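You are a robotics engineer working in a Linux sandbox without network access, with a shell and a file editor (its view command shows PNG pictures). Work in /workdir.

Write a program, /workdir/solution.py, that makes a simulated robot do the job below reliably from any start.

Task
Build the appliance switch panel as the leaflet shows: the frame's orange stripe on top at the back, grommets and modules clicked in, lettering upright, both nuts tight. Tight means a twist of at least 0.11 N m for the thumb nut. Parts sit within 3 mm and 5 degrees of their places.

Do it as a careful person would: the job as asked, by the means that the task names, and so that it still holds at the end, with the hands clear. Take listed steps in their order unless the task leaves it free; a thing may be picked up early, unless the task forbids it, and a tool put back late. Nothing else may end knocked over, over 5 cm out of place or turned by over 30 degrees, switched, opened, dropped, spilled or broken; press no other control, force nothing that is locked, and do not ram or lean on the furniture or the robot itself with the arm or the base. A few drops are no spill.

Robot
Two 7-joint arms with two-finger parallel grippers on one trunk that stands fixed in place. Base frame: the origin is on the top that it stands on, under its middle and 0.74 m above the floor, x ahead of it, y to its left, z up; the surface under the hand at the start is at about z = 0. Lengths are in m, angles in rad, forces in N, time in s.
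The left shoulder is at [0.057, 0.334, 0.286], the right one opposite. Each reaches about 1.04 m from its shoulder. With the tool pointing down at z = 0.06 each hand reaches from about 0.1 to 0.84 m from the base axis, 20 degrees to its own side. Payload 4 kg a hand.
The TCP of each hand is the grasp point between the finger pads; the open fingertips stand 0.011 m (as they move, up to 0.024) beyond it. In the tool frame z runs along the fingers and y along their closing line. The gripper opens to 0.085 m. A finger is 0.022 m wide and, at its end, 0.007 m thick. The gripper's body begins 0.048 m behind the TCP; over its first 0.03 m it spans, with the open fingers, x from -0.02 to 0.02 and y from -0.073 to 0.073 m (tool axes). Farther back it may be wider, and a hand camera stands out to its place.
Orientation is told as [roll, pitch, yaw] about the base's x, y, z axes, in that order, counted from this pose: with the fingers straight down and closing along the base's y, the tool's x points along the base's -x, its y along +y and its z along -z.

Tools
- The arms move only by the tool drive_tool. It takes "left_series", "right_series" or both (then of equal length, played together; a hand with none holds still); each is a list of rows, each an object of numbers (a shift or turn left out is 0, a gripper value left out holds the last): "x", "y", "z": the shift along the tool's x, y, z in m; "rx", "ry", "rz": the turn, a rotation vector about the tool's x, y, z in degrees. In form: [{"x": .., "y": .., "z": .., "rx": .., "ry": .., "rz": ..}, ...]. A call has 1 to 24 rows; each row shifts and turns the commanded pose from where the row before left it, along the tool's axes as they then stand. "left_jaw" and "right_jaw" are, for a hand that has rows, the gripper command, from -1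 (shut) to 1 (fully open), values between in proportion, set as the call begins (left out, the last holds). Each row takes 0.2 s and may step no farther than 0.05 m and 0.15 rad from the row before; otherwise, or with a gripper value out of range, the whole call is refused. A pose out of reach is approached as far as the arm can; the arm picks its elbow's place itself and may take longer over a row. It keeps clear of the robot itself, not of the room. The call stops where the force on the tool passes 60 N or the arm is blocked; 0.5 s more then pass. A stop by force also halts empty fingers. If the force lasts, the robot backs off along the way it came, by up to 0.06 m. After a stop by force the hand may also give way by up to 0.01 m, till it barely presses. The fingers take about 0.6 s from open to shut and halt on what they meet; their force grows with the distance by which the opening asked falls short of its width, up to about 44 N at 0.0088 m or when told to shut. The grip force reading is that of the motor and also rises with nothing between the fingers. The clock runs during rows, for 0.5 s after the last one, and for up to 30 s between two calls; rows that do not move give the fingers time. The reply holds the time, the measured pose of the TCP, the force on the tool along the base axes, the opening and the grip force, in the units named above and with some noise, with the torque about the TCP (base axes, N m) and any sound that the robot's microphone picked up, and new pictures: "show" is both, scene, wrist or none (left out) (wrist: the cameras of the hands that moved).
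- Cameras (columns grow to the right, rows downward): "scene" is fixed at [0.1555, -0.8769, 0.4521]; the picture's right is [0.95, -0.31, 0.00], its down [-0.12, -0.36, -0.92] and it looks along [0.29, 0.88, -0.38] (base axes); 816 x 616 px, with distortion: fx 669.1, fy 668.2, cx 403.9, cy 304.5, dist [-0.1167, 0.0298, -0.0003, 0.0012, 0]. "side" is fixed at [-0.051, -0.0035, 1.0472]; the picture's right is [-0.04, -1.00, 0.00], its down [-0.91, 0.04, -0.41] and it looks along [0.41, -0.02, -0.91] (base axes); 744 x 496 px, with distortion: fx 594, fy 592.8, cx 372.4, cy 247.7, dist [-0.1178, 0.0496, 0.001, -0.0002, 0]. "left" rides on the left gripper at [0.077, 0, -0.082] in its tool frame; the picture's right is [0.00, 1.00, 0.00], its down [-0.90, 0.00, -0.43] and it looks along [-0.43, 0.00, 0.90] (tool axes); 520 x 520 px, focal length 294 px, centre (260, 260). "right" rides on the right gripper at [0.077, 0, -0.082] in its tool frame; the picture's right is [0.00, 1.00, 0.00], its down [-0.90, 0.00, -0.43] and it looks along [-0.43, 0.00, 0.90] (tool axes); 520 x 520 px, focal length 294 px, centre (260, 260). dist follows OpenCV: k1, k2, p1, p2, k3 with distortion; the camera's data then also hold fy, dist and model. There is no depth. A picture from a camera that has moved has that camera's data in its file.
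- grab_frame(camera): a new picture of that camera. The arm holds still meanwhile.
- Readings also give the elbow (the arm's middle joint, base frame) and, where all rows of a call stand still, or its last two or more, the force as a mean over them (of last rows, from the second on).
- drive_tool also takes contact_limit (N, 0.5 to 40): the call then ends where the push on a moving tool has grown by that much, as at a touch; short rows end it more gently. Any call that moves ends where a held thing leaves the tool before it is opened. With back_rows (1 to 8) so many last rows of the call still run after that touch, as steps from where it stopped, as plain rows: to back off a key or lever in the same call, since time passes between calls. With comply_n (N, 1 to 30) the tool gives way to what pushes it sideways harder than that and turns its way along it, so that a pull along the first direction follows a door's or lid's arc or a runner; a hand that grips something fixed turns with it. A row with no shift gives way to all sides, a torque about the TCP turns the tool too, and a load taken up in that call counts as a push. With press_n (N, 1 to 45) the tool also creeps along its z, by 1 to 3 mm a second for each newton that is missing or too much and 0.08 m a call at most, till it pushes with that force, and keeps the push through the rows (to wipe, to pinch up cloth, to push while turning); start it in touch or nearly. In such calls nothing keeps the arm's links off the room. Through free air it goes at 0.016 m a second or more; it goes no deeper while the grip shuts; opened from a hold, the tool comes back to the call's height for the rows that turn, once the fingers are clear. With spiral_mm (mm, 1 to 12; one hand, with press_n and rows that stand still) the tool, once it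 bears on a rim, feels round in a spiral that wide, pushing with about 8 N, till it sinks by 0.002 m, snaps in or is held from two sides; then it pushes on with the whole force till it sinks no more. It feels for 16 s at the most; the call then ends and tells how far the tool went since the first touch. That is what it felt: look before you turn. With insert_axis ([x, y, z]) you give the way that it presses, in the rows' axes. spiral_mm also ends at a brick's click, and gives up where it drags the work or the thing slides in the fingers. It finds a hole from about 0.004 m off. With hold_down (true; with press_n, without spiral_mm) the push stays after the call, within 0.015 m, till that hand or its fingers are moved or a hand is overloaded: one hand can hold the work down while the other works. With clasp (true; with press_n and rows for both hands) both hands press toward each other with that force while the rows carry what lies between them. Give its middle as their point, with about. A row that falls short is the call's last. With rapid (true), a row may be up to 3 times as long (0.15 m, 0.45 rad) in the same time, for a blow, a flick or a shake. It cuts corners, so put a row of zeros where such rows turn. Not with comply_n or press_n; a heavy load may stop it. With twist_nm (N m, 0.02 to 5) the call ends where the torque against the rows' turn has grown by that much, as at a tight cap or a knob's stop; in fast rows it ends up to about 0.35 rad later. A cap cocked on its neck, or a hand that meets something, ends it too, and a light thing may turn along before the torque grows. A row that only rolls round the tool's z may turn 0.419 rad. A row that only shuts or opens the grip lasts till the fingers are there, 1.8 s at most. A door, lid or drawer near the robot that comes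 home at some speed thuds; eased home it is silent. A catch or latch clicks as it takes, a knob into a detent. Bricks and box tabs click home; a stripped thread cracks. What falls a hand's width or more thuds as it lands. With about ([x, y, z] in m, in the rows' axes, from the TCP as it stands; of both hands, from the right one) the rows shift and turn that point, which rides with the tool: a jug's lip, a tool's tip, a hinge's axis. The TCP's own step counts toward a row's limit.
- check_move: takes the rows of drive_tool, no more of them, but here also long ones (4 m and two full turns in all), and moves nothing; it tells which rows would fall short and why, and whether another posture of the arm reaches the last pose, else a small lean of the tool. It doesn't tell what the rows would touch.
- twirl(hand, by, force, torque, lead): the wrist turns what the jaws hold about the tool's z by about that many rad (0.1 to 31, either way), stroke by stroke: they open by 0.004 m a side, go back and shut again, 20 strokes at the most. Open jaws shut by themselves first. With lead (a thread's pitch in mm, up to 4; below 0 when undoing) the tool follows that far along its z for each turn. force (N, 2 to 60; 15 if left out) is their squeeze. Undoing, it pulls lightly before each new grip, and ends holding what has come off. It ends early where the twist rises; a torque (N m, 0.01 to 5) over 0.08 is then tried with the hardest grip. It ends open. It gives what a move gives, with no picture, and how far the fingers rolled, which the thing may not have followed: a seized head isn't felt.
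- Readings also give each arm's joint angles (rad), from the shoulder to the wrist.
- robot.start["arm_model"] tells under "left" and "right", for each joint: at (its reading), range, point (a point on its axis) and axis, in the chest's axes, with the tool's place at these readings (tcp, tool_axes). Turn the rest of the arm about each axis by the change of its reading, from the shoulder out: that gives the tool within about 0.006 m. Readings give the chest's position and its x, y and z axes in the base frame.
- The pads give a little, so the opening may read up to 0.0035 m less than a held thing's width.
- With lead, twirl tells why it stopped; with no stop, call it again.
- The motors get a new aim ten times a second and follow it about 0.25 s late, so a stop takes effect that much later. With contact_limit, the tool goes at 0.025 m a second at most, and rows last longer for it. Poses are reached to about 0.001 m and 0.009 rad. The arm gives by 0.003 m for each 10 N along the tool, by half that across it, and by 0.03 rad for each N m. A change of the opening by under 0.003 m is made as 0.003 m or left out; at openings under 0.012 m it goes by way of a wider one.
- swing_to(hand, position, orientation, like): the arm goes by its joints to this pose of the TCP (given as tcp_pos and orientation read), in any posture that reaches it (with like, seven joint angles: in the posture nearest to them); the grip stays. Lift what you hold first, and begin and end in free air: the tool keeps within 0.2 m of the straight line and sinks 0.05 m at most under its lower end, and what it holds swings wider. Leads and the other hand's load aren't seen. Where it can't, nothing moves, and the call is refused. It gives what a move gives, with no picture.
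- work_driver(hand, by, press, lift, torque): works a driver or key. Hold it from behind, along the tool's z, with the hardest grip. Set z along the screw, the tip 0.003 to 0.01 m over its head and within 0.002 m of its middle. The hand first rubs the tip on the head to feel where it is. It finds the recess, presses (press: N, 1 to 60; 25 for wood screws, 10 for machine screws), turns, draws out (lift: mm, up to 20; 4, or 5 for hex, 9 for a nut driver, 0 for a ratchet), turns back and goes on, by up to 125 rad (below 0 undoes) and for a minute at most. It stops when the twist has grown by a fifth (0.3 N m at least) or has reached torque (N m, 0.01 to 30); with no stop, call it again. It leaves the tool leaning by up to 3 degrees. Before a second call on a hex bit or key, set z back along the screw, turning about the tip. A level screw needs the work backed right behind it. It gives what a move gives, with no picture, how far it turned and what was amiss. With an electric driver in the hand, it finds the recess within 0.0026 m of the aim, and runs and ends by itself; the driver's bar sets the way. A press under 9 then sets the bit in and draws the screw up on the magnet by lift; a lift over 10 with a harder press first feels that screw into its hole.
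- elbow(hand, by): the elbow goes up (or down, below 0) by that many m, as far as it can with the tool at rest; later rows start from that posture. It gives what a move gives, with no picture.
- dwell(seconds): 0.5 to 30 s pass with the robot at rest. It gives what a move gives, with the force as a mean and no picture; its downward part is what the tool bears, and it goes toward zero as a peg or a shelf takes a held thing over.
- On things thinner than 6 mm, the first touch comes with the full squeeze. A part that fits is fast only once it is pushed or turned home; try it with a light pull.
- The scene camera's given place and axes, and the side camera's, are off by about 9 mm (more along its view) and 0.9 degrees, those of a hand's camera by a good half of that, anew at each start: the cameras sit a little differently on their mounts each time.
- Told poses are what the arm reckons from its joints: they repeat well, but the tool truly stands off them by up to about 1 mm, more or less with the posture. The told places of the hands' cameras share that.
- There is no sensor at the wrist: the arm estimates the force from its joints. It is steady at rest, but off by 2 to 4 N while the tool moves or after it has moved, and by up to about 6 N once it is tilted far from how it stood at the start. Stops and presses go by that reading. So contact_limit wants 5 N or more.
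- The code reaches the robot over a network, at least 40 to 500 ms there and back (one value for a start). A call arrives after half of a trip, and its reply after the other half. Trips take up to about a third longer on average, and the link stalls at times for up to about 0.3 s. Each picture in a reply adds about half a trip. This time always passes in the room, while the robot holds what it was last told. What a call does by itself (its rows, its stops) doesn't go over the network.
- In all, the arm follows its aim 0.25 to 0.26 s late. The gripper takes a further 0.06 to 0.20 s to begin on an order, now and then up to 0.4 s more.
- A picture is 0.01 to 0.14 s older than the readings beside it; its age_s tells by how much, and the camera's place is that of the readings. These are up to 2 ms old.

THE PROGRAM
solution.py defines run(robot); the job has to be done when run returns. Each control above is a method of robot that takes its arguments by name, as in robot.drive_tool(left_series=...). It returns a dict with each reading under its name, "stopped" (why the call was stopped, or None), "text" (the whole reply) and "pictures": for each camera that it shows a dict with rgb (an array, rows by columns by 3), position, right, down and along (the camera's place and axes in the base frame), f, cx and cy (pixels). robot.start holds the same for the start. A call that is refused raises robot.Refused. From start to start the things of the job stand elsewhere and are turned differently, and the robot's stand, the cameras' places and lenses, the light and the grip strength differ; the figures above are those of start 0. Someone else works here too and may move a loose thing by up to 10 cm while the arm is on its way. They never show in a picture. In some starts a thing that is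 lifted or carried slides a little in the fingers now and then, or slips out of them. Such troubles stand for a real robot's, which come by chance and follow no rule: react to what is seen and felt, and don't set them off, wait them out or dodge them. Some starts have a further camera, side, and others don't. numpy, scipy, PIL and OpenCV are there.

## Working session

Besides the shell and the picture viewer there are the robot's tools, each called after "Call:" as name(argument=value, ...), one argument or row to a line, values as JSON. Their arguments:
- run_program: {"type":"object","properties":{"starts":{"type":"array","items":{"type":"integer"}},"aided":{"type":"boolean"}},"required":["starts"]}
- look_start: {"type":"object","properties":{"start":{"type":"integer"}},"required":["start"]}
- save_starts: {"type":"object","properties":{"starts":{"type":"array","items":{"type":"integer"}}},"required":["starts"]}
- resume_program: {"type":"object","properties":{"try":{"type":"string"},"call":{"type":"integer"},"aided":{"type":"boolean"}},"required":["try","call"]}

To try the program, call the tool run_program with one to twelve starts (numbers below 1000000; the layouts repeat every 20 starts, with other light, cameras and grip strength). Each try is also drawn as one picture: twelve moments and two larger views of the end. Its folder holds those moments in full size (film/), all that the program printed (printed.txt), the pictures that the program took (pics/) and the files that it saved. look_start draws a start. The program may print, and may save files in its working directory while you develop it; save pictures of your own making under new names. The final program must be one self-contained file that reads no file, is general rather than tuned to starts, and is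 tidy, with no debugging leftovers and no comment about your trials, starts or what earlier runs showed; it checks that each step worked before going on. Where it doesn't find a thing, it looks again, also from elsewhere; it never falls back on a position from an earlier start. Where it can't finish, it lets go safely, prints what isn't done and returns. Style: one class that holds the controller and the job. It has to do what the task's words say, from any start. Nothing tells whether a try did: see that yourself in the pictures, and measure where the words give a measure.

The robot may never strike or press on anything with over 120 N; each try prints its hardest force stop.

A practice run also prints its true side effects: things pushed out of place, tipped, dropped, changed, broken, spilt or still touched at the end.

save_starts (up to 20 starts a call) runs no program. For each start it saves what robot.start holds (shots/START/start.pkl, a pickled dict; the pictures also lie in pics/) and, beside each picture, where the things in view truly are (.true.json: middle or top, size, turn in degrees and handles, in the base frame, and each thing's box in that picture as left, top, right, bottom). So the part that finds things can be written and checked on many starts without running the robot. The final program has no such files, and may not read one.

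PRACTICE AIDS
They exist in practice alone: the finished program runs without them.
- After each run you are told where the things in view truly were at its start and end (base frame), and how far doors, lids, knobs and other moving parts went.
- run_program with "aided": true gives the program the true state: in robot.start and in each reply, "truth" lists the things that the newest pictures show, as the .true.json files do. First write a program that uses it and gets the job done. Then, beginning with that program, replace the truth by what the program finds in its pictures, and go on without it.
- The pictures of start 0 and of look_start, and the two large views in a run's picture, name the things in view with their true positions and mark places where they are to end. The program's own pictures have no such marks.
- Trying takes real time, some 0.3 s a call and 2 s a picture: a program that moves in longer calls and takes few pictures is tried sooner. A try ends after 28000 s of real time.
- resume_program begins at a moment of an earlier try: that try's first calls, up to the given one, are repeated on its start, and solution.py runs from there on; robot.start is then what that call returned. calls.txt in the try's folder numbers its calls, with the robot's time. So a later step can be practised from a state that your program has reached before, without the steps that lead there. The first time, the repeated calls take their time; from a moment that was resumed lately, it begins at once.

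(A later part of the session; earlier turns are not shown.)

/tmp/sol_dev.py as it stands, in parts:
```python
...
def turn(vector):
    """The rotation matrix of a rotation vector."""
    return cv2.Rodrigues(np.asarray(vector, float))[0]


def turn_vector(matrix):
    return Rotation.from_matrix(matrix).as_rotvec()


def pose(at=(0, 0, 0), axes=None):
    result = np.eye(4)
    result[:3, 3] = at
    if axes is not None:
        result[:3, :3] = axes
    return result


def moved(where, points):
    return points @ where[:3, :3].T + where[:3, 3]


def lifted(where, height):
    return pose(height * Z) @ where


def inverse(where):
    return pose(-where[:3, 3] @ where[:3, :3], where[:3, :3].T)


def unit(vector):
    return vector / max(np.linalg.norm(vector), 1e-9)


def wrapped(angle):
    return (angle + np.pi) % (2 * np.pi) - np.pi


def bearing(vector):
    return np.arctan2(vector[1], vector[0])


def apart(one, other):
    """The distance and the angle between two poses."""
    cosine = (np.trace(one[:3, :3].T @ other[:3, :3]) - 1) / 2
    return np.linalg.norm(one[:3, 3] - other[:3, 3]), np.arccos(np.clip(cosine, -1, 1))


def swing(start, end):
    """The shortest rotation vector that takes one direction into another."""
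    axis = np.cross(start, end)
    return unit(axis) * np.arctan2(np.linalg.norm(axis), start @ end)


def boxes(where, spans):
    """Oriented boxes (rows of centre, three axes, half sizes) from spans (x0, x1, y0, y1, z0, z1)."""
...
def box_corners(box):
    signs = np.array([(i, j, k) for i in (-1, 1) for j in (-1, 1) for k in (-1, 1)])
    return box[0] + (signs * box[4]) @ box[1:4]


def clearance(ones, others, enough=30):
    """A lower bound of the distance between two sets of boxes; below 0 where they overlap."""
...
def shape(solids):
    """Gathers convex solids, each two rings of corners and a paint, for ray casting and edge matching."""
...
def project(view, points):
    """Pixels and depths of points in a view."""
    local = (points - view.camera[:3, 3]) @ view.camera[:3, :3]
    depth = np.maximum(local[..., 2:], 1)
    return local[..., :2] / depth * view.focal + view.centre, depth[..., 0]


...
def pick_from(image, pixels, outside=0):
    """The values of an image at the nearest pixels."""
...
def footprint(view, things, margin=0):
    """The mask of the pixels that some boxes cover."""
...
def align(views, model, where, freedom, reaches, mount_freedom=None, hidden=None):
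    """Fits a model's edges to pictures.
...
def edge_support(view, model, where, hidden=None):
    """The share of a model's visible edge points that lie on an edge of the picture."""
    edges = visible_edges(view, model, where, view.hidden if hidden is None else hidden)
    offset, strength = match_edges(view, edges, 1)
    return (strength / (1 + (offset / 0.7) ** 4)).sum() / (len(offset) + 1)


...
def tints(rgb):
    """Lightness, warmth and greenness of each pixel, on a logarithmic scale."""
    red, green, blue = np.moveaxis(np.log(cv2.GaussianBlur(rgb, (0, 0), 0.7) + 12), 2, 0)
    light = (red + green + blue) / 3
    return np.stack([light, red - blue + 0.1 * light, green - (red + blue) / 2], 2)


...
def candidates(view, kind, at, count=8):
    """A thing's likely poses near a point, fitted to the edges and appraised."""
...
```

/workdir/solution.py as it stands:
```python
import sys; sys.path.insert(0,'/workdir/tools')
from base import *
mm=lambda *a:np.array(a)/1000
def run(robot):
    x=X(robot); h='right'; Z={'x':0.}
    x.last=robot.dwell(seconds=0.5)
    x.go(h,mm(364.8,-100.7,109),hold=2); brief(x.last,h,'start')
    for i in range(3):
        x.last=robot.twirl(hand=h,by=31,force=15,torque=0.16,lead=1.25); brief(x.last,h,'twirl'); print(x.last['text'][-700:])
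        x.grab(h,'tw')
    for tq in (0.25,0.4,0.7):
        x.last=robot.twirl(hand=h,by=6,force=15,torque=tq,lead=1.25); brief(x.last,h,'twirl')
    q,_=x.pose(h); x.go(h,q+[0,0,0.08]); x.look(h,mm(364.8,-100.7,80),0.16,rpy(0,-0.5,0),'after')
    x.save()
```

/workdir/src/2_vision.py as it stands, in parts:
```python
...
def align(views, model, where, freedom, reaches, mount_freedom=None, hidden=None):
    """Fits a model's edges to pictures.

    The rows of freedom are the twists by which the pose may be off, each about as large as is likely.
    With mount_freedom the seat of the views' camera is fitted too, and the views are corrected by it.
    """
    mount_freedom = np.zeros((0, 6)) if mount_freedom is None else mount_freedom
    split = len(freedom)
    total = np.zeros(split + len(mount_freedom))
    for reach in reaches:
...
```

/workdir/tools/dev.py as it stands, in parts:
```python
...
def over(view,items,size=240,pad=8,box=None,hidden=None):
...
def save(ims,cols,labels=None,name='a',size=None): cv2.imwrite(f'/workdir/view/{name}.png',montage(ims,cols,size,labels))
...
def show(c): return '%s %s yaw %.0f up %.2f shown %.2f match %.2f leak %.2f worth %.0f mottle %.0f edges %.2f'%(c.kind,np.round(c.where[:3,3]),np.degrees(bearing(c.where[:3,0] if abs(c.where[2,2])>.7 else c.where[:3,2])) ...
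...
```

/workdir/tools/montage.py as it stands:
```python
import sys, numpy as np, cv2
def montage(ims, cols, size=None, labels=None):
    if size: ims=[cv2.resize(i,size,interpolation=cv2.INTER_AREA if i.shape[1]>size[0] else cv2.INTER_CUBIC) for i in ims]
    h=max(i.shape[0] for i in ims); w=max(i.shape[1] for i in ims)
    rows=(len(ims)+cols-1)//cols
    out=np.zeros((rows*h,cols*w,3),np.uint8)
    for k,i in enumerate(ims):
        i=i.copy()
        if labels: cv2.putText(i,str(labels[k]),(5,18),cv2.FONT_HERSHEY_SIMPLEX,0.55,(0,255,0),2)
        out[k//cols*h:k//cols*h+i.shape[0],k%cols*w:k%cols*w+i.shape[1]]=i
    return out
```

```bash
cd /workdir/src; cat > 4_hand.py <<'E'


# ---------------------------------------------------------------- the hand

HANDS = ('left', 'right')
DOWN = np.diag([1.0, -1, -1])
UPPER_ARM, FOREARM, WRIST_BACK = 420, 314, 310
NEAREST, FARTHEST = 256, 716
WIDEST = 85


def hand_axes(heading, lean=0):
    """A hand that points down with its camera toward a heading, then leans toward the camera's side."""
    return turn(heading * Z) @ turn(lean * Y) @ DOWN


def finger_length(gap):
    """How far the fingertips stand beyond the TCP at an opening."""
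    return np.sqrt(57.5 ** 2 - (gap / 2 - 5.6) ** 2) - 33


def hand_boxes(where, gap):
    """The room that a hand takes: fingers, linkage, body, camera and wrist."""
    tip, half = finger_length(gap), gap / 2
    spans = []
    for side in (-1, 1):
        spans += [(-11, 11, side * half, side * (half + 7.5), tip - 38, tip),
                  (-8, 8, side * (half + 7), side * (half + 14), tip - 42, tip - 6),
                  (-16, 16, side * half, side * (half + 33), tip - 62, tip - 38)]
    return boxes(where, spans + [(-20, 20, -77, 77, -95, -48), (-42, 42, -42, 42, -330, -98),
                                 (-57, -36, -20, 20, -121, -84), (40, 99, -16, 16, -125, -84),
                                 (30, 83, -52, 52, -175, -138)])


def rows_along(start, path, stride=45.0, sweep=0.14):
    """The rows that lead from a pose through others."""
    rows = []
    for goal in path:
        vector = turn_vector(start[:3, :3].T @ goal[:3, :3])
        way = goal[:3, 3] - start[:3, 3]
        count = int(max(np.ceil(np.linalg.norm(way) / stride), np.ceil(np.linalg.norm(vector) / sweep), 1))
        for k in range(count):
            shift = way @ start[:3, :3] @ turn(vector * k / count) / count / 1000
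            rows.append(dict(zip(('x', 'y', 'z', 'rx', 'ry', 'rz'), map(float, [*shift, *np.degrees(vector / count)]))))
        start = goal
    return rows


def split_axes(axes):
    """A hand's axes as a tilt (a rotation vector) and a heading."""
    tilt = swing(-Z, axes[:, 2])
    return tilt, bearing(turn(-tilt) @ axes[:, 0])
E
cat > 5_motion.py <<'E'


class PanelBuilder:
    """Holds the controller of both arms, what is known of the bench, and the job."""

    def __init__(self, robot):
        self.robot = robot
        self.reading = robot.start
        self.heard = ''
        self.shoulder, self.roll_sign, self.told_mount = {}, {}, {}
        for hand in HANDS:
            arm = robot.start['arm_model'][hand]
            self.shoulder[hand] = 1000 * (np.array(arm['point'][0]) * (1, 1, 0) + robot.start['chest position'])
            self.roll_sign[hand] = np.sign(np.dot(arm['axis'][6], arm['tool_axes'][2]))
            self.told_mount[hand] = inverse(self.tool(hand)) @ self.told_camera(robot.start['pictures'][hand])
        self.mount = dict(self.told_mount)
        self.parked = set()
        self.held = None
        self.panel = {}
        self.fixtures = np.vstack([boxes(pose(), [(-2000, 2000, -2000, 2000, -100, 0)]), MAST])
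        self.parts = []
        self.bench_tint = {}
        self.free = np.zeros(BENCH_GRID.shape[:2], bool)

    # ------------------------------------------------------------ readings

    def tool(self, hand):
        axes = Rotation.from_euler('xyz', self.reading[hand + '_orientation']).as_matrix() @ np.diag([-1, 1, -1])
        return pose(1000 * np.array(self.reading[hand + '_tcp_pos']), axes)

    def gap(self, hand):
        return 1000 * self.reading[hand + '_gripper_width']

    def roll(self, hand):
        return self.roll_sign[hand] * self.reading[hand + '_joint angles'][6]

    @staticmethod
    def told_camera(picture):
        axes = np.stack([picture['right'], picture['down'], picture['along']], 1)
        return pose(1000 * np.array(picture['position']), Rotation.from_matrix(axes).as_matrix())

    def note(self, reply):
        """Keeps the readings and sounds of a reply, and gives why its call was stopped."""
        self.reading = reply
        self.heard += str(reply.get('heard') or '')
        return reply['stopped']

    # ------------------------------------------------------------ reach

    def posture(self, hand, where):
        """The distance from shoulder to wrist, and the wrist's bend and roll, with the elbow up and a little out."""
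        pointing = where[:3, 2]
        line = where[:3, 3] - WRIST_BACK * pointing - self.shoulder[hand]
        reach = np.linalg.norm(line)
        ahead = line / reach
        out = unit(np.cross(Z, ahead)) * np.sign(self.shoulder[hand][1])
        up = unit(Z - ahead * ahead[2])
        along = np.clip((UPPER_ARM ** 2 - FOREARM ** 2 + reach ** 2) / (2 * reach), -UPPER_ARM, UPPER_ARM)
        elbow = along * ahead + np.sqrt(UPPER_ARM ** 2 - along ** 2) * (0.96 * up + 0.28 * out)
        forearm = unit(line - elbow)
        return reach, np.arccos(forearm @ pointing), np.arctan2(-forearm @ where[:3, 1], forearm @ where[:3, 0])

    def strain(self, hand, where):
        """How awkward a pose is for an arm: 0 at ease, inf out of reach."""
        reach, bend, roll = self.posture(hand, where)
        if not (NEAREST <= reach <= FARTHEST and bend < 1.95):
            return np.inf
        return (max(290 - reach, reach - 640, 0) / 40 + max(0.45 - bend, bend - 1.75, 0) * 6
                + max(abs(roll) - 2.6, 0) * 2)

    def glide(self, hand, start, goal, laps):
        """Poses along the line between two others, bent out round the shoulder, with some extra laps of heading."""
        (tilt, heading), (last_tilt, last_heading) = split_axes(start[:3, :3]), split_axes(goal[:3, :3])
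        sweep = wrapped(last_heading - heading) + 2 * np.pi * laps
        way = goal[:3, 3] - start[:3, 3]
        count = int(max(np.linalg.norm(way) / 44, np.hypot(sweep, np.linalg.norm(last_tilt - tilt)) / 0.135)) + 1
        path = []
        for share in np.arange(1, count) / count:
            axes = turn(tilt + share * (last_tilt - tilt)) @ hand_axes(heading + share * sweep)
            at = start[:3, 3] + share * way
            line = at - WRIST_BACK * axes[:, 2] - self.shoulder[hand]
            level = np.hypot(*line[:2])
            fitting = np.clip(level, *np.sqrt(np.maximum(np.square([NEAREST + 10, FARTHEST]) - line[2] ** 2, 150 ** 2)))
            path.append(pose(at + (fitting / level - 1) * line * (1, 1, 0), axes))
        return path + [goal]

    def routes(self, hand, start, roll, goal, gap, load=None):
        """Yields free ways up, across and down to a pose, each with the wrist's roll at its end, the easiest first."""
        room = self.obstacles(but=load.part if load else None)

        def body(where):
            hand_room = hand_boxes(where, gap)
            return np.vstack([hand_room, boxes(where @ load.grip, SHAPES[load.part.kind].span)]) if load else hand_room

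        def raised(where, height):
            parts = body(where)
            lowest = (parts[:, 0, 2] - (np.abs(parts[:, 1:4, 2]) * parts[:, 4]).sum(1)).min()
            return lifted(where, max(height - lowest, 0))

        ends = {}
        for laps in (-1, 0, 1):
            path = [start] + self.glide(hand, start, goal, laps)
            rolls = np.unwrap([roll] + [self.posture(hand, where)[2] for where in path[::2] + [goal]])
            ends[laps] = rolls[-1]
        for laps in sorted(ends, key=lambda laps: max(abs(ends[laps]), 2.9) + 0.01 * abs(laps)):
            if abs(ends[laps]) > 3.7:
                break
            for height in (58, 108, 160, 220, 285):
                top = raised(start, height)
                path = [top] + self.glide(hand, top, raised(goal, height), laps)
                if all(clearance(body(where), room) > 12 for where in path[1:-1]):
                    yield path + [goal], ends[laps]
                    break

    def reaches(self, hand, path):
        """Asks the robot whether a hand can follow a path from where it is."""
        start = self.tool(hand)
        for coarse in (1, 1.5, 2.2):
            kept = [start]
            for where, after in zip(path, path[1:] + [None]):
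                if after is None or (np.array(apart(kept[-1], after)) > (150 * coarse, 0.7 * coarse)).any():
                    kept.append(where)
            if len(kept) <= 25:
                break
        rows = rows_along(start, kept[1:25], 1e4, 4)
        try:
            return 'fall short' not in self.robot.check_move(**{hand + '_series': rows})['text']
        except self.robot.Refused:
            return True

    # ------------------------------------------------------------ moves

    def play(self, hand, rows, gap=None, show='none', **options):
        """Plays rows, in as many calls as they need, and gives why they were stopped."""
        if gap is not None:
            options[hand + '_jaw'] = float(np.clip(2 * gap / WIDEST - 1, -1, 1))
        for first in range(0, len(rows), 24):
            options.update({hand + '_series': rows[first:first + 24], 'show': show if first + 24 >= len(rows) else 'none'})
            if self.note(self.robot.drive_tool(**options)):
                break
        return self.reading['stopped']

    def follow(self, hand, path, gap=None, stride=45.0, **options):
        return self.play(hand, rows_along(self.tool(hand), path, stride), gap, **options)

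    def settle(self, hand, goal, tolerance=0.4):
        """Corrects the hand's pose until it reads as a goal nearby."""
        for _ in range(3):
            distance, angle = apart(self.tool(hand), goal)
            if distance < tolerance and angle < 0.02 * tolerance:
                break
            self.play(hand, rows_along(self.tool(hand), [goal]) + [STILL])

    def set_gap(self, hand, gap):
        self.play(hand, [STILL] * 3, gap)

    def travel(self, hand, goal, gap=None):
        """Takes a hand through free air to a pose, with the other one out of the way. Tells whether it got there."""
        self.park(HANDS[hand == 'left'])
        self.parked.discard(hand)
        return self.cross(hand, goal, gap)

    def cross(self, hand, goal, gap=None):
        for fresh_posture in (False, True):
            if fresh_posture and not self.straighten(hand):
                break
            widest = max(self.gap(hand), gap or 0)
            for path, _ in self.routes(hand, self.tool(hand), self.roll(hand), goal, widest, self.held):
                if self.reaches(hand, path):
                    stopped = self.follow(hand, path[:1]) if gap and apart(self.tool(hand), path[0])[0] > 5 else None
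                    if stopped or self.follow(hand, path[1:] if gap else path, gap):
                        return False
                    distance, angle = apart(self.tool(hand), goal)
                    if distance < 12 and angle < 0.06:
                        return True
                    break
        return False

    def straighten(self, hand):
        """Lifts a hand high and brings its arm back to the posture in which it began."""
        here = self.tool(hand)
        side = np.sign(self.shoulder[hand][1])
        high = pose(self.shoulder[hand] * (1, 1, 0) + (300, -60 * side, 350), hand_axes(-side * QUARTER))
        self.follow(hand, [lifted(here, max(340 - here[2, 3], 0))])
        like = list(self.robot.start[hand + '_joint angles'][:6]) + [0]
        try:
            self.note(self.robot.swing_to(
                hand=hand, position=list(map(float, high[:3, 3] / 1000)), like=like,
                orientation=list(map(float, Rotation.from_matrix(high[:3, :3] @ np.diag([-1, 1, -1])).as_euler('xyz')))))
        except self.robot.Refused:
            return False
        return True

    def park(self, hand):
        if hand not in self.parked:
            side = np.sign(self.shoulder[hand][1])
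            self.cross(hand, pose(self.shoulder[hand] * (1, 1, 0) + (170, 250 * side, 300), hand_axes(0)))
            self.parked.add(hand)

    def obstacles(self, but=None):
        return np.vstack([self.fixtures] + [self.room_of(part) for part in self.parts
                                            if part is not but and part.where is not None])

    @staticmethod
    def room_of(part):
        return boxes(part.where, SHAPES[part.kind].span)
E
cat >> 4_hand.py <<'E'


STILL = {'x': 0.0}
MAST = boxes(pose(), [(-110, 45, -45, 45, 0, 400)])
BENCH_GRID = np.stack(np.meshgrid(np.arange(-200, 900, 5.0), np.arange(-750, 750, 5.0), 0, indexing='ij'), 3)[:, :, 0]
E
cat > 6_look.py <<'E'

    # ------------------------------------------------------------ looking

    def photo(self, hand):
        """A view from a hand's camera, with the hand at rest."""
        self.play(hand, [STILL], show='wrist')
        picture = self.reading['pictures'][hand]
        axes = self.told_camera(picture)[:3, :3] @ self.told_mount[hand][:3, :3].T
        return self.develop(hand, picture['rgb'], picture['f'], pose(self.tool(hand)[:3, 3], axes), self.gap(hand))

    def develop(self, hand, rgb, focal, tool, gap):
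        """Makes a view of a picture: what the fingers hide in it, and its colours beside the bench's."""
        view = Record(hand=hand, rgb=np.float32(rgb), focal=focal, centre=(np.array(rgb.shape[1::-1]) - 1) / 2,
                      tool=tool, camera=tool @ self.mount[hand], likeness={})
        view.fingers = footprint(view, hand_boxes(tool, gap)[:7], 3 if hand in self.panel else 25)
        view.hidden = view.fingers
        view.tints = tints(view.rgb)
        pixels, depth = project(view, BENCH_GRID[60:156:2, 45:255:2].reshape(-1, 3))
        covered = view.fingers | footprint(view, self.obstacles()[1:], 4)
        sample = pick_from(view.tints, pixels[(depth > 1) & ~pick_from(covered, pixels, True)])
        if len(sample) > 150:
            self.bench_tint[hand] = np.median(sample, 0)
        view.bench = self.bench_tint.setdefault(hand, np.median(view.tints, (0, 1)))
        return view

    def viewpoint(self, hand, target, distance, heading, lean):
        """The hand's pose that puts a point in the part of the picture that is clear of the fingers."""
        axes = hand_axes(heading, lean)
        return pose(target - axes @ moved(self.mount[hand], distance * unit(np.array([0, -0.2, 1]))), axes)

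    def look(self, hand, target, distance, headings, leans=(-0.23, -0.5, 0.1, -0.8)):
        """A view of a point from the best of some headings and leans, or None where none can be reached."""
        room, here = self.obstacles(), self.tool(hand)
        choices = []
        for rank, lean in enumerate(leans):
            for heading in headings:
                where = self.viewpoint(hand, target, distance, heading, lean)
                choices.append((self.strain(hand, where) + 1.5 * rank + 0.2 * apart(here, where)[1], where))
        choices.sort(key=lambda choice: choice[0])
        fitting = [where for cost, where in choices if cost < np.inf and clearance(hand_boxes(where, WIDEST), room) > 20]
        for where in fitting[:3]:
            if self.travel(hand, where, WIDEST):
                return self.photo(hand)
        return None

    def find_box(self):
        """Finds the box from high above, and gives its pose with y toward the leaflet."""
        for hand, x, y in (('right', 340, 0), ('right', 300, -150), ('left', 300, 150), ('right', 450, -100)):
            target = np.array([x, y, 0.0])
            view = self.look(hand, target, 440, (QUARTER, -QUARTER, np.pi))
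            best = view and max(candidates(view, 'box', target), key=lambda found: found.edges)
            if best and best.edges > 0.55 and best.match > 0.5 and best.shown > 0.7:
                where = pose(best.where[:3, 3] * (1, 1, 0), best.where[:3, :3])
                return where if where[0, 1] > 0 else where @ pose(axes=turn(np.pi * Z)), view
        raise RuntimeError('the box was not found')

    def calibrate(self, hand, panel):
        """Views the box from all round, and fits its pose together with the seat of the hand's camera."""
        outward = bearing(panel[:3, 3] - self.shoulder[hand])
        side = np.sign(self.shoulder[hand][1])
        views = []
        for offset, lean, distance in ((2.0, -0.23, 330), (1.0, 0.25, 260), (0, -0.5, 240), (-1.1, 0, 230), (-2.2, 0.2, 270)):
            headings = outward - side * offset + np.array([0, 0.4, -0.4])
            views.append(self.look(hand, panel[:3, 3] + 25 * Z, distance, headings, (lean, lean / 2, -0.23)))
        return self.fit_mount(hand, [view for view in views if view], panel)

    def fit_mount(self, hand, views, panel):
        model = SHAPES['box']
        panel = align(views, model, panel, np.diag([0.002, 0.002, 0.05, 10, 10, 0.4]), (12, 9, 7, 5, 4, 3, 2, 1.5, 1, 1),
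                      np.diag([0.015, 0.015, 0.015, 6, 6, 8]))
        if len(views) < 3 or np.median([edge_support(view, model, panel) for view in views]) < 0.55:
            raise RuntimeError(f'the {hand} camera could not be matched with the box')
        self.mount[hand] = inverse(views[0].tool) @ views[0].camera
        self.panel[hand] = panel
        return views
E
cat > /workdir/tools/mk.sh <<'E'
#!/bin/bash
# usage: mk.sh [extra files]  -> builds /workdir/solution.py
cat /workdir/src/[0-9]*.py "$@" > /workdir/solution.py; python3 -m py_compile /workdir/solution.py
E
chmod +x /workdir/tools/mk.sh
cat > /workdir/tools/collect.py <<'E'

import pickle,time
def run(robot):
    b=PanelBuilder(robot); LOG=[]; tag=['box']
    dev=b.develop
    def develop(hand,rgb,focal,tool,gap):
        LOG.append(dict(tag=tag[0],hand=hand,rgb=rgb,focal=focal,tool=tool,gap=gap,truth=b.reading.get('truth'))); return dev(hand,rgb,focal,tool,gap)
    b.develop=develop
    cm=robot.check_move
    def chk(**k):
        r=cm(**k)
        if 'fall short' in r['text']: print('CHECK',tag,r['text'][:260])
        return r
    robot.check_move=chk
    st=b.straighten
    def stra(h): r=st(h); print('STRAIGHTEN',tag,h,r); return r
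    b.straighten=stra
    truth=robot.start['truth']
    try:
        panel,_=b.find_box()
        b.fixtures=np.vstack([b.fixtures,boxes(panel,[(-100,100,-95,95,0,18),(-70,70,-70,70,0,85)]),boxes(panel@pose((0,215,0),turn(-0.61*X)),[(-230,230,0,60,0,330)])])
        for hand in ('right','left'):
            tag[0]='cal'; V=b.calibrate(hand,panel); d=inverse(b.told_mount[hand])@b.mount[hand]
            print(hand,'mount',np.round(np.degrees(turn_vector(d[:3,:3])),2),np.round(d[:3,3],2),'panel',np.round(b.panel[hand][:3,3],2),np.round(np.degrees(turn_vector(b.panel[hand][:3,:3])),2),[round(float(edge_support(v,SHAPES['box'],b.panel[hand])),2) for v in V])
            s=-1 if hand=='left' else 1; hx=bearing(panel[:3,0]); tag[0]='survey'
            for x,y in ((130,120),(370,120),(330,-180),(90,-240)):
                if not b.look(hand,moved(panel,np.array([s*x,y,0.])),320,(hx,hx+np.pi,hx-QUARTER)): print('no view',hand,x,y)
            for t in truth:
                c=np.array(t['centre'])*1000
                if (hand=='right')!=((c-panel[:3,3])@panel[:3,0]>-60): continue
                tag[0]=t['name']; y=np.radians(t['yaw']); big='frame' in t['name'] or 'cover' in t['name']
                room=b.obstacles(); opts=[]
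                for hd,lean in ([(y+np.pi,.45),(y,0),(y+np.pi,0)] if t['tilt']>45 else [(y,0),(y+np.pi,0)])+[(y+k*QUARTER,-.5) for k in range(4)]:
                    A=hand_axes(hd,lean); W=pose(c*(1,1,0)+Z*(150 if big else 75)-A[:,2]*23,A)
                    if b.strain(hand,W)<2 and clearance(hand_boxes(W,55),room)>10: opts.append(W)
                if opts and b.travel(hand,opts[0],85 if big else 55): b.photo(hand)
                else: print('unreached',t['name'],c)
        print('time',b.reading['time'],len(LOG))
    finally:
        pickle.dump(dict(log=LOG,truth=truth,start={k:v for k,v in robot.start.items()},mount=b.mount,panel=b.panel),open('log.pkl','wb'))
E
/workdir/tools/mk.sh /workdir/tools/collect.py
```

```text
(no output)
```

Call:
run_program(
  starts=[1],
  aided=true,
)

```text
start 1: the program ran to its end; ended at 176 s after 116 calls; force stops 0; side effects: none; picture: runs/009_start1/film.png
truly, at the start (base frame, m): grid frame middle [0.219, -0.233, 0.012], turned -74.0 degrees; brown fuse carrier middle [0.385, 0.44, 0.016], turned -49.0 degrees; red fuse carrier middle [0.179, 0.035, 0.016], turned 65.0 degrees; brown fuse carrier middle [0.509, 0.086, 0.016], turned 150.0 degrees; red fuse carrier middle [0.44, 0.329, 0.016], turned -73.0 degrees; brass cover plate middle [0.515, -0.2, 0.017], turned -81.0 degrees; cable grommet middle [0.393, -0.12, 0.009], turned 22.0 degrees; cable grommet middle [0.281, -0.1, 0.009], turned -95.0 degrees; blue rocker module middle [0.476, 0.271, 0.02], turned -107.0 degrees; fuse module middle [0.327, 0.225, 0.018], turned -94.0 degrees; yellow rocker module middle [0.546, 0.401, 0.012], turned 156.0 degrees; fuse module middle [0.312, 0.269, 0.018], turned -90.0 degrees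; green rocker module middle [0.492, 0.207, 0.012], turned -115.0 degrees; fuse module middle [0.332, 0.345, 0.012], turned -77.0 degrees; black rocker module middle [0.46, 0.379, 0.02], turned -121.0 degrees; fuse module middle [0.5, 0.5, 0.012], turned 47.0 degrees
truly, at the end (base frame, m): grid frame middle [0.219, -0.233, 0.012], turned -74.0 degrees; brown fuse carrier middle [0.385, 0.44, 0.016], turned -49.0 degrees; red fuse carrier middle [0.179, 0.035, 0.016], turned 65.0 degrees; brown fuse carrier middle [0.509, 0.086, 0.016], turned 150.0 degrees; red fuse carrier middle [0.44, 0.329, 0.016], turned -73.0 degrees; brass cover plate middle [0.515, -0.2, 0.017], turned -81.0 degrees; cable grommet middle [0.393, -0.12, 0.009], turned 22.0 degrees; cable grommet middle [0.281, -0.1, 0.009], turned -95.0 degrees; blue rocker module middle [0.476, 0.271, 0.02], turned -107.0 degrees; fuse module middle [0.327, 0.225, 0.018], turned -94.0 degrees; yellow rocker module middle [0.546, 0.401, 0.012], turned 156.0 degrees; fuse module middle [0.312, 0.269, 0.018], turned -90.0 degrees; green rocker module middle [0.492, 0.207, 0.012], turned -115.0 degrees; fuse module middle [0.332, 0.345, 0.012], turned -77.0 degrees; black rocker module middle [0.46, 0.379, 0.02], turned -121.0 degrees; fuse module middle [0.5, 0.5, 0.012], turned 47.0 degrees
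right mount [-0.2  -0.02  0.25] [-0.9  -2.23  3.19] panel [ 3.6524e+02  5.9740e+01 -6.0000e-02] [ -0.11   0.09 -89.81] [0.93, 0.81, 0.69, 0.88, 0.85]
left mount [ 0.04 -0.83 -0.39] [-2.82  4.12  4.85] panel [365.09  58.92  -0.39] [-4.000e-02 -5.000e-02 -9.012e+01] [0.86, 0.78, 0.9, 0.88, 0.83]
time 176.3 35
```

Call:
run_program(
  starts=[9,7,14,16,11],
  aided=true,
)

```text
start 9: the program ran to its end; ended at 222 s after 124 calls; force stops 0; side effects: none; picture: runs/010_start9/film.png
truly, at the start (base frame, m): grid frame middle [0.446, -0.294, 0.018], turned -51.0 degrees; brown fuse carrier middle [0.339, 0.104, 0.016], turned -170.0 degrees; red fuse carrier middle [-0.075, 0.093, 0.016], turned -101.0 degrees; brown fuse carrier middle [0.214, 0.035, 0.016], turned 3.0 degrees; red fuse carrier middle [0.208, 0.315, 0.016], turned -23.0 degrees; brass cover plate middle [0.562, -0.138, 0.017], turned -45.0 degrees; cable grommet middle [0.375, -0.188, 0.009], turned 167.0 degrees; cable grommet middle [0.324, -0.225, 0.009], turned -57.0 degrees; blue rocker module middle [0.265, 0.238, 0.012], turned -147.0 degrees; fuse module middle [0.102, 0.041, 0.012], turned -57.0 degrees; yellow rocker module middle [0.012, 0.195, 0.02], turned -37.0 degrees; fuse module middle [0.13, 0.114, 0.018], turned -44.0 degrees; green rocker module middle [0.283, 0.137, 0.012], turned -104.0 degrees; fuse module middle [0.097, 0.165, 0.012], turned 126.0 degrees; black rocker module middle [0.149, 0.199, 0.02], turned -35.0 degrees; fuse module middle [0.033, 0.111, 0.012], turned 95.0 degrees
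truly, at the end (base frame, m): grid frame middle [0.446, -0.294, 0.018], turned -51.0 degrees; brown fuse carrier middle [0.339, 0.104, 0.016], turned -170.0 degrees; red fuse carrier middle [-0.075, 0.093, 0.016], turned -101.0 degrees; brown fuse carrier middle [0.214, 0.035, 0.016], turned 3.0 degrees; red fuse carrier middle [0.208, 0.315, 0.016], turned -23.0 degrees; brass cover plate middle [0.562, -0.138, 0.017], turned -45.0 degrees; cable grommet middle [0.375, -0.188, 0.009], turned 167.0 degrees; cable grommet middle [0.324, -0.225, 0.009], turned -57.0 degrees; blue rocker module middle [0.265, 0.238, 0.012], turned -147.0 degrees; fuse module middle [0.102, 0.041, 0.012], turned -57.0 degrees; yellow rocker module middle [0.012, 0.195, 0.02], turned -37.0 degrees; fuse module middle [0.13, 0.114, 0.018], turned -44.0 degrees; green rocker module middle [0.283, 0.137, 0.012], turned -104.0 degrees; fuse module middle [0.097, 0.165, 0.012], turned 126.0 degrees; black rocker module middle [0.149, 0.199, 0.02], turned -35.0 degrees; fuse module middle [0.033, 0.111, 0.012], turned 95.0 degrees
right mount [-0.24 -0.28 -0.23] [ 1.59 -1.58 -9.7 ] panel [286.64 -53.73  -0.46] [ 4.000e-02  4.000e-02 -4.435e+01] [0.89, 0.79, 0.82, 0.86, 0.79]
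CHECK ['survey'] right hand would fall short: row 2 (row 2: the arm would meet the robot's body; short by 0.028 m and 0.0 rad; no clear posture reaches the last pose from here; it does with the tool turned by [-0.262, 0.0, -0.035] rad about the base axes)
STRAIGHTEN ['survey'] right True
CHECK ['survey'] right hand would fall short: row 4 (row 4: the arm would meet the robot's body; short by 0.013 m and 0.122 rad; no clear posture reaches the last pose from here; it does with the tool turned by [-0.262, 0.0, -0.035] rad about the base axes)
left mount [ 0.16 -0.5  -0.01] [-4.75  2.43 -1.06] panel [ 2.8554e+02 -5.2810e+01 -2.6000e-01] [ 4.000e-02  1.400e-01 -4.485e+01] [0.83, 0.75, 0.85, 0.84, 0.74]
CHECK ['survey'] left hand would fall short: row 2, 3 (row 2: the arm would meet the robot's body; short by 0.008 m and 0.052 rad; no clear posture reaches the last pose from here; it does with the tool turned by [-0.017, 0.524, -0.087] rad about the base axes)
STRAIGHTEN ['survey'] left True
CHECK ['survey'] left hand would fall short: row 2 (row 2: the arm would meet the robot's body; short by 0.022 m and 0.07 rad; no clear posture reaches the last pose from here; it does with the tool turned by [-0.017, 0.524, -0.087] rad about the base axes)
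CHECK ['survey'] left hand would fall short: row 4 (row 4: the arm would meet the robot's body; short by 0.013 m and 0.122 rad; another posture of the arm reaches the last pose)
CHECK ['survey'] left hand would fall short: row 1, 2, 3, 4, 5 (row 1: the arm would meet the robot's body; short by 0.076 m and 0.663 rad; another posture of the arm reaches the last pose)
STRAIGHTEN ['survey'] left True
STRAIGHTEN ['survey'] left True
unreached red fuse carrier [-75.  93.  16.]
unreached red fuse carrier [208. 315.  16.]
unreached blue rocker module [265. 238.  12.]
STRAIGHTEN ['yellow rocker module'] left True
STRAIGHTEN ['fuse module'] left True
unreached black rocker module [149. 199.  20.]
unreached fuse module [ 33. 111.  12.]
time 221.9 30

start 7: the program ran to its end; ended at 181 s after 119 calls; force stops 0; side effects: none; picture: runs/010_start7/film.png
truly, at the start (base frame, m): grid frame middle [0.221, -0.329, 0.017], turned -72.0 degrees; brown fuse carrier middle [0.493, 0.029, 0.016], turned 31.0 degrees; red fuse carrier middle [0.087, -0.001, 0.016], turned -20.0 degrees; brown fuse carrier middle [0.444, -0.008, 0.016], turned -20.0 degrees; red fuse carrier middle [0.248, 0.329, 0.016], turned -31.0 degrees; brass cover plate middle [0.437, -0.291, 0.017], turned -90.0 degrees; cable grommet middle [0.161, -0.024, 0.009], turned 102.0 degrees; cable grommet middle [0.29, -0.184, 0.009], turned -105.0 degrees; blue rocker module middle [0.479, 0.156, 0.02], turned -121.0 degrees; fuse module middle [0.3, 0.119, 0.012], turned 152.0 degrees; yellow rocker module middle [0.428, 0.321, 0.012], turned 160.0 degrees; fuse module middle [0.313, 0.201, 0.012], turned 63.0 degrees; green rocker module middle [0.406, 0.11, 0.02], turned -85.0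 degrees; fuse module middle [0.428, 0.215, 0.012], turned 4.0 degrees; black rocker module middle [0.533, 0.25, 0.012], turned -63.0 degrees; fuse module middle [0.199, 0.233, 0.012], turned 116.0 degrees
truly, at the end (base frame, m): grid frame middle [0.221, -0.329, 0.017], turned -72.0 degrees; brown fuse carrier middle [0.493, 0.029, 0.016], turned 31.0 degrees; red fuse carrier middle [0.087, -0.001, 0.016], turned -20.0 degrees; brown fuse carrier middle [0.444, -0.008, 0.016], turned -20.0 degrees; red fuse carrier middle [0.248, 0.329, 0.016], turned -31.0 degrees; brass cover plate middle [0.437, -0.291, 0.017], turned -90.0 degrees; cable grommet middle [0.161, -0.024, 0.009], turned 102.0 degrees; cable grommet middle [0.29, -0.184, 0.009], turned -105.0 degrees; blue rocker module middle [0.479, 0.156, 0.02], turned -121.0 degrees; fuse module middle [0.3, 0.119, 0.012], turned 152.0 degrees; yellow rocker module middle [0.428, 0.321, 0.012], turned 160.0 degrees; fuse module middle [0.313, 0.201, 0.012], turned 63.0 degrees; green rocker module middle [0.406, 0.11, 0.02], turned -85.0 degrees; fuse module middle [0.428, 0.215, 0.012], turned 4.0 degrees; black rocker module middle [0.533, 0.25, 0.012], turned -63.0 degrees; fuse module middle [0.199, 0.233, 0.012], turned 116.0 degrees
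right mount [-0.28 -0.25 -0.28] [-0.06  0.76  1.82] panel [ 3.1472e+02 -4.0170e+01 -2.9000e-01] [-9.000e-02  2.000e-01 -9.028e+01] [0.91, 0.83, 0.86, 0.9, 0.87]
CHECK ['survey'] right hand would fall short: row 1, 2, 3 (row 1: the arm would meet the robot's body; short by 0.05 m and 0.262 rad; another posture of the arm reaches the last pose)
STRAIGHTEN ['survey'] right True
unreached red fuse carrier [87. -1. 16.]
left mount [-0.27 -0.04 -0.08] [ 2.68 -4.14  2.97] panel [ 3.1509e+02 -3.9790e+01 -2.3000e-01] [ -0.17   0.19 -89.99] [0.94, 0.8, 0.87, 0.9, 0.92]
time 180.8 34

start 14: the program ran to its end; ended at 250 s after 124 calls; force stops 0; side effects: none; picture: runs/010_start14/film.png
truly, at the start (base frame, m): grid frame middle [0.247, -0.309, 0.014], turned -92.0 degrees; brown fuse carrier middle [0.545, -0.008, 0.016], turned -154.0 degrees; red fuse carrier middle [0.396, 0.241, 0.016], turned 168.0 degrees; brown fuse carrier middle [0.656, 0.237, 0.016], turned -168.0 degrees; red fuse carrier middle [0.621, 0.287, 0.016], turned 101.0 degrees; brass cover plate middle [0.496, -0.303, 0.017], turned -92.0 degrees; cable grommet middle [0.216, -0.099, 0.009], turned 129.0 degrees; cable grommet middle [0.502, -0.125, 0.009], turned -180.0 degrees; blue rocker module middle [0.513, 0.153, 0.012], turned 98.0 degrees; fuse module middle [0.326, 0.124, 0.018], turned -81.0 degrees; yellow rocker module middle [0.393, 0.407, 0.012], turned 179.0 degrees; fuse module middle [0.422, 0.171, 0.018], turned -80.0 degrees; green rocker module middle [0.448, 0.108, 0.012], turned -22.0 degrees; fuse module middle [0.258, 0.256, 0.018], turned -63.0 degrees; black rocker module middle [0.489, 0.224, 0.02], turned -117.0 degrees; fuse module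 middle [0.434, 0.308, 0.012], turned -162.0 degrees
truly, at the end (base frame, m): grid frame middle [0.247, -0.309, 0.014], turned -92.0 degrees; brown fuse carrier middle [0.545, -0.008, 0.016], turned -154.0 degrees; red fuse carrier middle [0.396, 0.241, 0.016], turned 168.0 degrees; brown fuse carrier middle [0.656, 0.237, 0.016], turned -168.0 degrees; red fuse carrier middle [0.621, 0.287, 0.016], turned 101.0 degrees; brass cover plate middle [0.496, -0.303, 0.017], turned -92.0 degrees; cable grommet middle [0.216, -0.099, 0.009], turned 129.0 degrees; cable grommet middle [0.502, -0.125, 0.009], turned -180.0 degrees; blue rocker module middle [0.513, 0.153, 0.012], turned 98.0 degrees; fuse module middle [0.326, 0.124, 0.018], turned -81.0 degrees; yellow rocker module middle [0.393, 0.407, 0.012], turned 179.0 degrees; fuse module middle [0.422, 0.171, 0.018], turned -80.0 degrees; green rocker module middle [0.448, 0.108, 0.012], turned -22.0 degrees; fuse module middle [0.258, 0.256, 0.018], turned -63.0 degrees; black rocker module middle [0.489, 0.224, 0.02], turned -117.0 degrees; fuse module middle [0.434, 0.308, 0.012], turned -162.0 degrees
right mount [-0.44  0.33  0.51] [-1.17  3.46  3.24] panel [ 3.6435e+02 -4.0180e+01  1.4000e-01] [ -0.3    0.15 -89.84] [0.84, 0.83, 0.81, 0.81, 0.74]
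CHECK ['survey'] right hand would fall short: row 3 (row 3: the arm would meet the robot's body; short by 0.011 m and 0.0 rad; no clear posture reaches the last pose from here; it does with the tool turned by [0.0, 0.262, -0.052] rad about the base axes)
STRAIGHTEN ['survey'] right True
CHECK ['survey'] right hand would fall short: row 5 (row 5: the arm would meet the robot's body; short by 0.004 m and 0.052 rad; no clear posture reaches the last pose from here; it does with the tool turned by [0.0, 0.262, -0.052] rad about the base axes)
left mount [ 0.05 -0.07  0.2 ] [-0.62 -2.41 -0.25] panel [ 3.6446e+02 -4.0020e+01 -2.7000e-01] [ -0.35   0.18 -89.8 ] [0.93, 0.77, 0.85, 0.86, 0.87]
time 249.2 35

start 16: the program crashed; ended at 30 s after 21 calls; force stops 0; side effects: none; picture: runs/010_start16/film.png
truly, at the start (base frame, m): grid frame middle [0.319, -0.16, 0.018], turned -84.0 degrees; brown fuse carrier middle [0.219, 0.024, 0.016], turned -34.0 degrees; red fuse carrier middle [0.473, 0.069, 0.016], turned 169.0 degrees; brown fuse carrier middle [0.487, 0.13, 0.016], turned -14.0 degrees; red fuse carrier middle [0.527, 0.084, 0.016], turned -36.0 degrees; brass cover plate middle [0.497, -0.147, 0.017], turned -100.0 degrees; cable grommet middle [0.185, 0.086, 0.009], turned -35.0 degrees; cable grommet middle [0.295, -0.024, 0.009], turned 5.0 degrees; blue rocker module middle [0.545, 0.341, 0.012], turned 121.0 degrees; fuse module middle [0.333, 0.256, 0.012], turned -85.0 degrees; yellow rocker module middle [0.449, 0.47, 0.012], turned 37.0 degrees; fuse module middle [0.396, 0.312, 0.012], turned -86.0 degrees; green rocker module middle [0.471, 0.303, 0.012], turned 35.0 degrees; fuse module middle [0.247, 0.355, 0.012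], turned 157.0 degrees; black rocker module middle [0.464, 0.387, 0.012], turned 149.0 degrees; fuse module middle [0.274, 0.508, 0.012], turned 104.0 degrees
truly, at the end (base frame, m): grid frame middle [0.319, -0.16, 0.018], turned -84.0 degrees; brown fuse carrier middle [0.219, 0.024, 0.016], turned -34.0 degrees; red fuse carrier middle [0.473, 0.069, 0.016], turned 169.0 degrees; brown fuse carrier middle [0.487, 0.13, 0.016], turned -14.0 degrees; red fuse carrier middle [0.527, 0.084, 0.016], turned -36.0 degrees; brass cover plate middle [0.497, -0.147, 0.017], turned -100.0 degrees; cable grommet middle [0.185, 0.086, 0.009], turned -35.0 degrees; cable grommet middle [0.295, -0.024, 0.009], turned 5.0 degrees; blue rocker module middle [0.545, 0.341, 0.012], turned 121.0 degrees; fuse module middle [0.333, 0.256, 0.012], turned -85.0 degrees; yellow rocker module middle [0.449, 0.47, 0.012], turned 37.0 degrees; fuse module middle [0.396, 0.312, 0.012], turned -86.0 degrees; green rocker module middle [0.471, 0.303, 0.012], turned 35.0 degrees; fuse module middle [0.247, 0.355, 0.012], turned 157.0 degrees; black rocker module middle [0.464, 0.387, 0.012], turned 149.0 degrees; fuse module middle [0.274, 0.508, 0.012], turned 104.0 degrees
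Traceback (most recent call last):
  File "solution.py", line 913, in run
    tag[0]='cal'; V=b.calibrate(hand,panel); d=inverse(b.told_mount[hand])@b.mount[hand]
                    ~~~~~~~~~~~^^^^^^^^^^^^
  File "solution.py", line 880, in calibrate
    return self.fit_mount(hand, [view for view in views if view], panel)
           ~~~~~~~~~~~~~~^^^^^^^^^^^^^^^^^^^^^^^^^^^^^^^^^^^^^^^^^^^^^^^
  File "solution.py", line 887, in fit_mount
    raise RuntimeError(f'the {hand} camera could not be matched with the box')
RuntimeError: the right camera could not be matched with the box

start 11: the program ran to its end; ended at 211 s after 121 calls; force stops 0; side effects: none; picture: runs/010_start11/film.png
truly, at the start (base frame, m): grid frame middle [0.245, -0.155, 0.018], turned -101.0 degrees; brown fuse carrier middle [0.306, 0.557, 0.016], turned -74.0 degrees; red fuse carrier middle [0.498, 0.323, 0.016], turned -179.0 degrees; brown fuse carrier middle [0.176, 0.053, 0.016], turned 90.0 degrees; red fuse carrier middle [0.385, 0.226, 0.016], turned 156.0 degrees; brass cover plate middle [0.434, -0.143, 0.017], turned -85.0 degrees; cable grommet middle [0.18, -0.019, 0.009], turned -84.0 degrees; cable grommet middle [0.452, 0.09, 0.009], turned 69.0 degrees; blue rocker module middle [0.419, 0.336, 0.02], turned -111.0 degrees; fuse module middle [0.275, 0.239, 0.018], turned -92.0 degrees; yellow rocker module middle [0.456, 0.487, 0.012], turned 81.0 degrees; fuse module middle [0.228, 0.319, 0.012], turned -175.0 degrees; green rocker module middle [0.471, 0.268, 0.012], turned -94.0 degrees; fuse module middle [0.349, 0.361, 0.012], turned -110.0 degrees; black rocker module middle [0.413, 0.409, 0.012], turned -173.0 degrees; fuse module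 middle [0.211, 0.421, 0.012], turned -163.0 degrees
truly, at the end (base frame, m): grid frame middle [0.245, -0.155, 0.018], turned -101.0 degrees; brown fuse carrier middle [0.306, 0.557, 0.016], turned -74.0 degrees; red fuse carrier middle [0.498, 0.323, 0.016], turned -179.0 degrees; brown fuse carrier middle [0.176, 0.053, 0.016], turned 90.0 degrees; red fuse carrier middle [0.385, 0.226, 0.016], turned 156.0 degrees; brass cover plate middle [0.434, -0.143, 0.017], turned -85.0 degrees; cable grommet middle [0.18, -0.019, 0.009], turned -84.0 degrees; cable grommet middle [0.452, 0.09, 0.009], turned 69.0 degrees; blue rocker module middle [0.419, 0.336, 0.02], turned -111.0 degrees; fuse module middle [0.275, 0.239, 0.018], turned -92.0 degrees; yellow rocker module middle [0.456, 0.487, 0.012], turned 81.0 degrees; fuse module middle [0.228, 0.319, 0.012], turned -175.0 degrees; green rocker module middle [0.471, 0.268, 0.012], turned -94.0 degrees; fuse module middle [0.349, 0.361, 0.012], turned -110.0 degrees; black rocker module middle [0.413, 0.409, 0.012], turned -173.0 degrees; fuse module middle [0.211, 0.421, 0.012], turned -163.0 degrees
right mount [0.47 0.51 0.8 ] [-1.45  4.85 -4.6 ] panel [ 3.1528e+02  1.1088e+02 -2.9000e-01] [  0.12  -0.18 -90.06] [0.88, 0.72, 0.84, 0.86, 0.9]
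left mount [ 0.03 -0.31 -0.08] [ 4.23 -0.64  0.97] panel [ 3.1470e+02  1.0987e+02 -1.3000e-01] [ 3.00e-02 -2.40e-01 -9.05e+01] [0.89, 0.73, 0.86, 0.88, 0.83]
CHECK ['survey'] left hand would fall short: row 1, 2, 3 (row 1: the arm would meet the robot's body; short by 0.011 m and 0.07 rad; another posture of the arm reaches the last pose)
STRAIGHTEN ['survey'] left True
time 210.7 35
```

```bash
ls /workdir/runs
```

```text
002_start0
003_start20
004_start0
005_start0
006_start0
007_start0
008_start0
009_start1
010_start11
010_start14
010_start16
010_start7
010_start9
```

```bash
cat >> /workdir/tools/dev.py <<'E'
def load(run):
    D=pickle.load(open(f'/workdir/runs/{run}/log.pkl','rb')); b=PanelBuilder(Record(start=D['start'])); b.mount=D['mount']; b.panel=D['panel']
    return b,D
def dview(b,l): return b.develop(l['hand'],l['rgb'],l['focal'],l['tool'],l['gap'])
def drawboxes(im,v,B,col=(0,255,0)):
    for bx in B:
        P,d=project(v,box_corners(bx))
        for i in range(8):
            for k in (1,2,4):
                if not i&k and d[i]>1 and d[i|k]>1: cv2.line(im,tuple(int(a) for a in P[i]),tuple(int(a) for a in P[i|k]),col,1)
    return im
def bgr(v): return np.ascontiguousarray(v.rgb[...,::-1].astype('u1'))
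E
cat > /tmp/c5.py <<'E'
exec(open('/workdir/tools/dev.py').read())
ims=[]
b,D=load('010_start16'); v=dview(b,D['log'][0])
for c in candidates(v,'box',np.array([340.,0,0])): print(show(c))
ims.append(over(v,[('box',c.where)],520,box=(260,260,520)))
for run,idx in (('010_start9',(9,17,18)),('010_start7',(9,)),('010_start11',(9,))):
    b,D=load(run)
    for i in idx: v=dview(b,D['log'][i]); ims.append(drawboxes(bgr(v),v,MAST)); print(run,i,D['log'][i]['tag'],v.camera[:3,3])
ims.append(cv2.resize(cv2.imread('/workdir/shots/9/pics/000_scene.png'),None,fx=.63,fy=.63)[:520,:520])
ims.append(cv2.resize(cv2.imread('/workdir/shots/2/pics/000_scene.png'),None,fx=.63,fy=.63)[:520,:520])
save(ims,4,size=(470,470))
E
cd /workdir; python3 /tmp/c5.py
```

```text
box [372. 119.  -7.] yaw 90 up 1.00 shown 1.00 match 0.94 leak 0.01 worth 19420 mottle 38606 edges 0.78
box [372. 117.  -3.] yaw 180 up 1.00 shown 0.99 match 0.87 leak 0.01 worth 16246 mottle 39509 edges 0.39
010_start9 9 survey [ 182.34 -282.12  320.3 ]
010_start9 17 cal [342.89 -67.35 249.67]
010_start9 18 cal [369.44  31.26 270.77]
010_start7 9 survey [  63.42 -124.28  319.27]
010_start11 9 survey [156.99  12.05 307.32]
```

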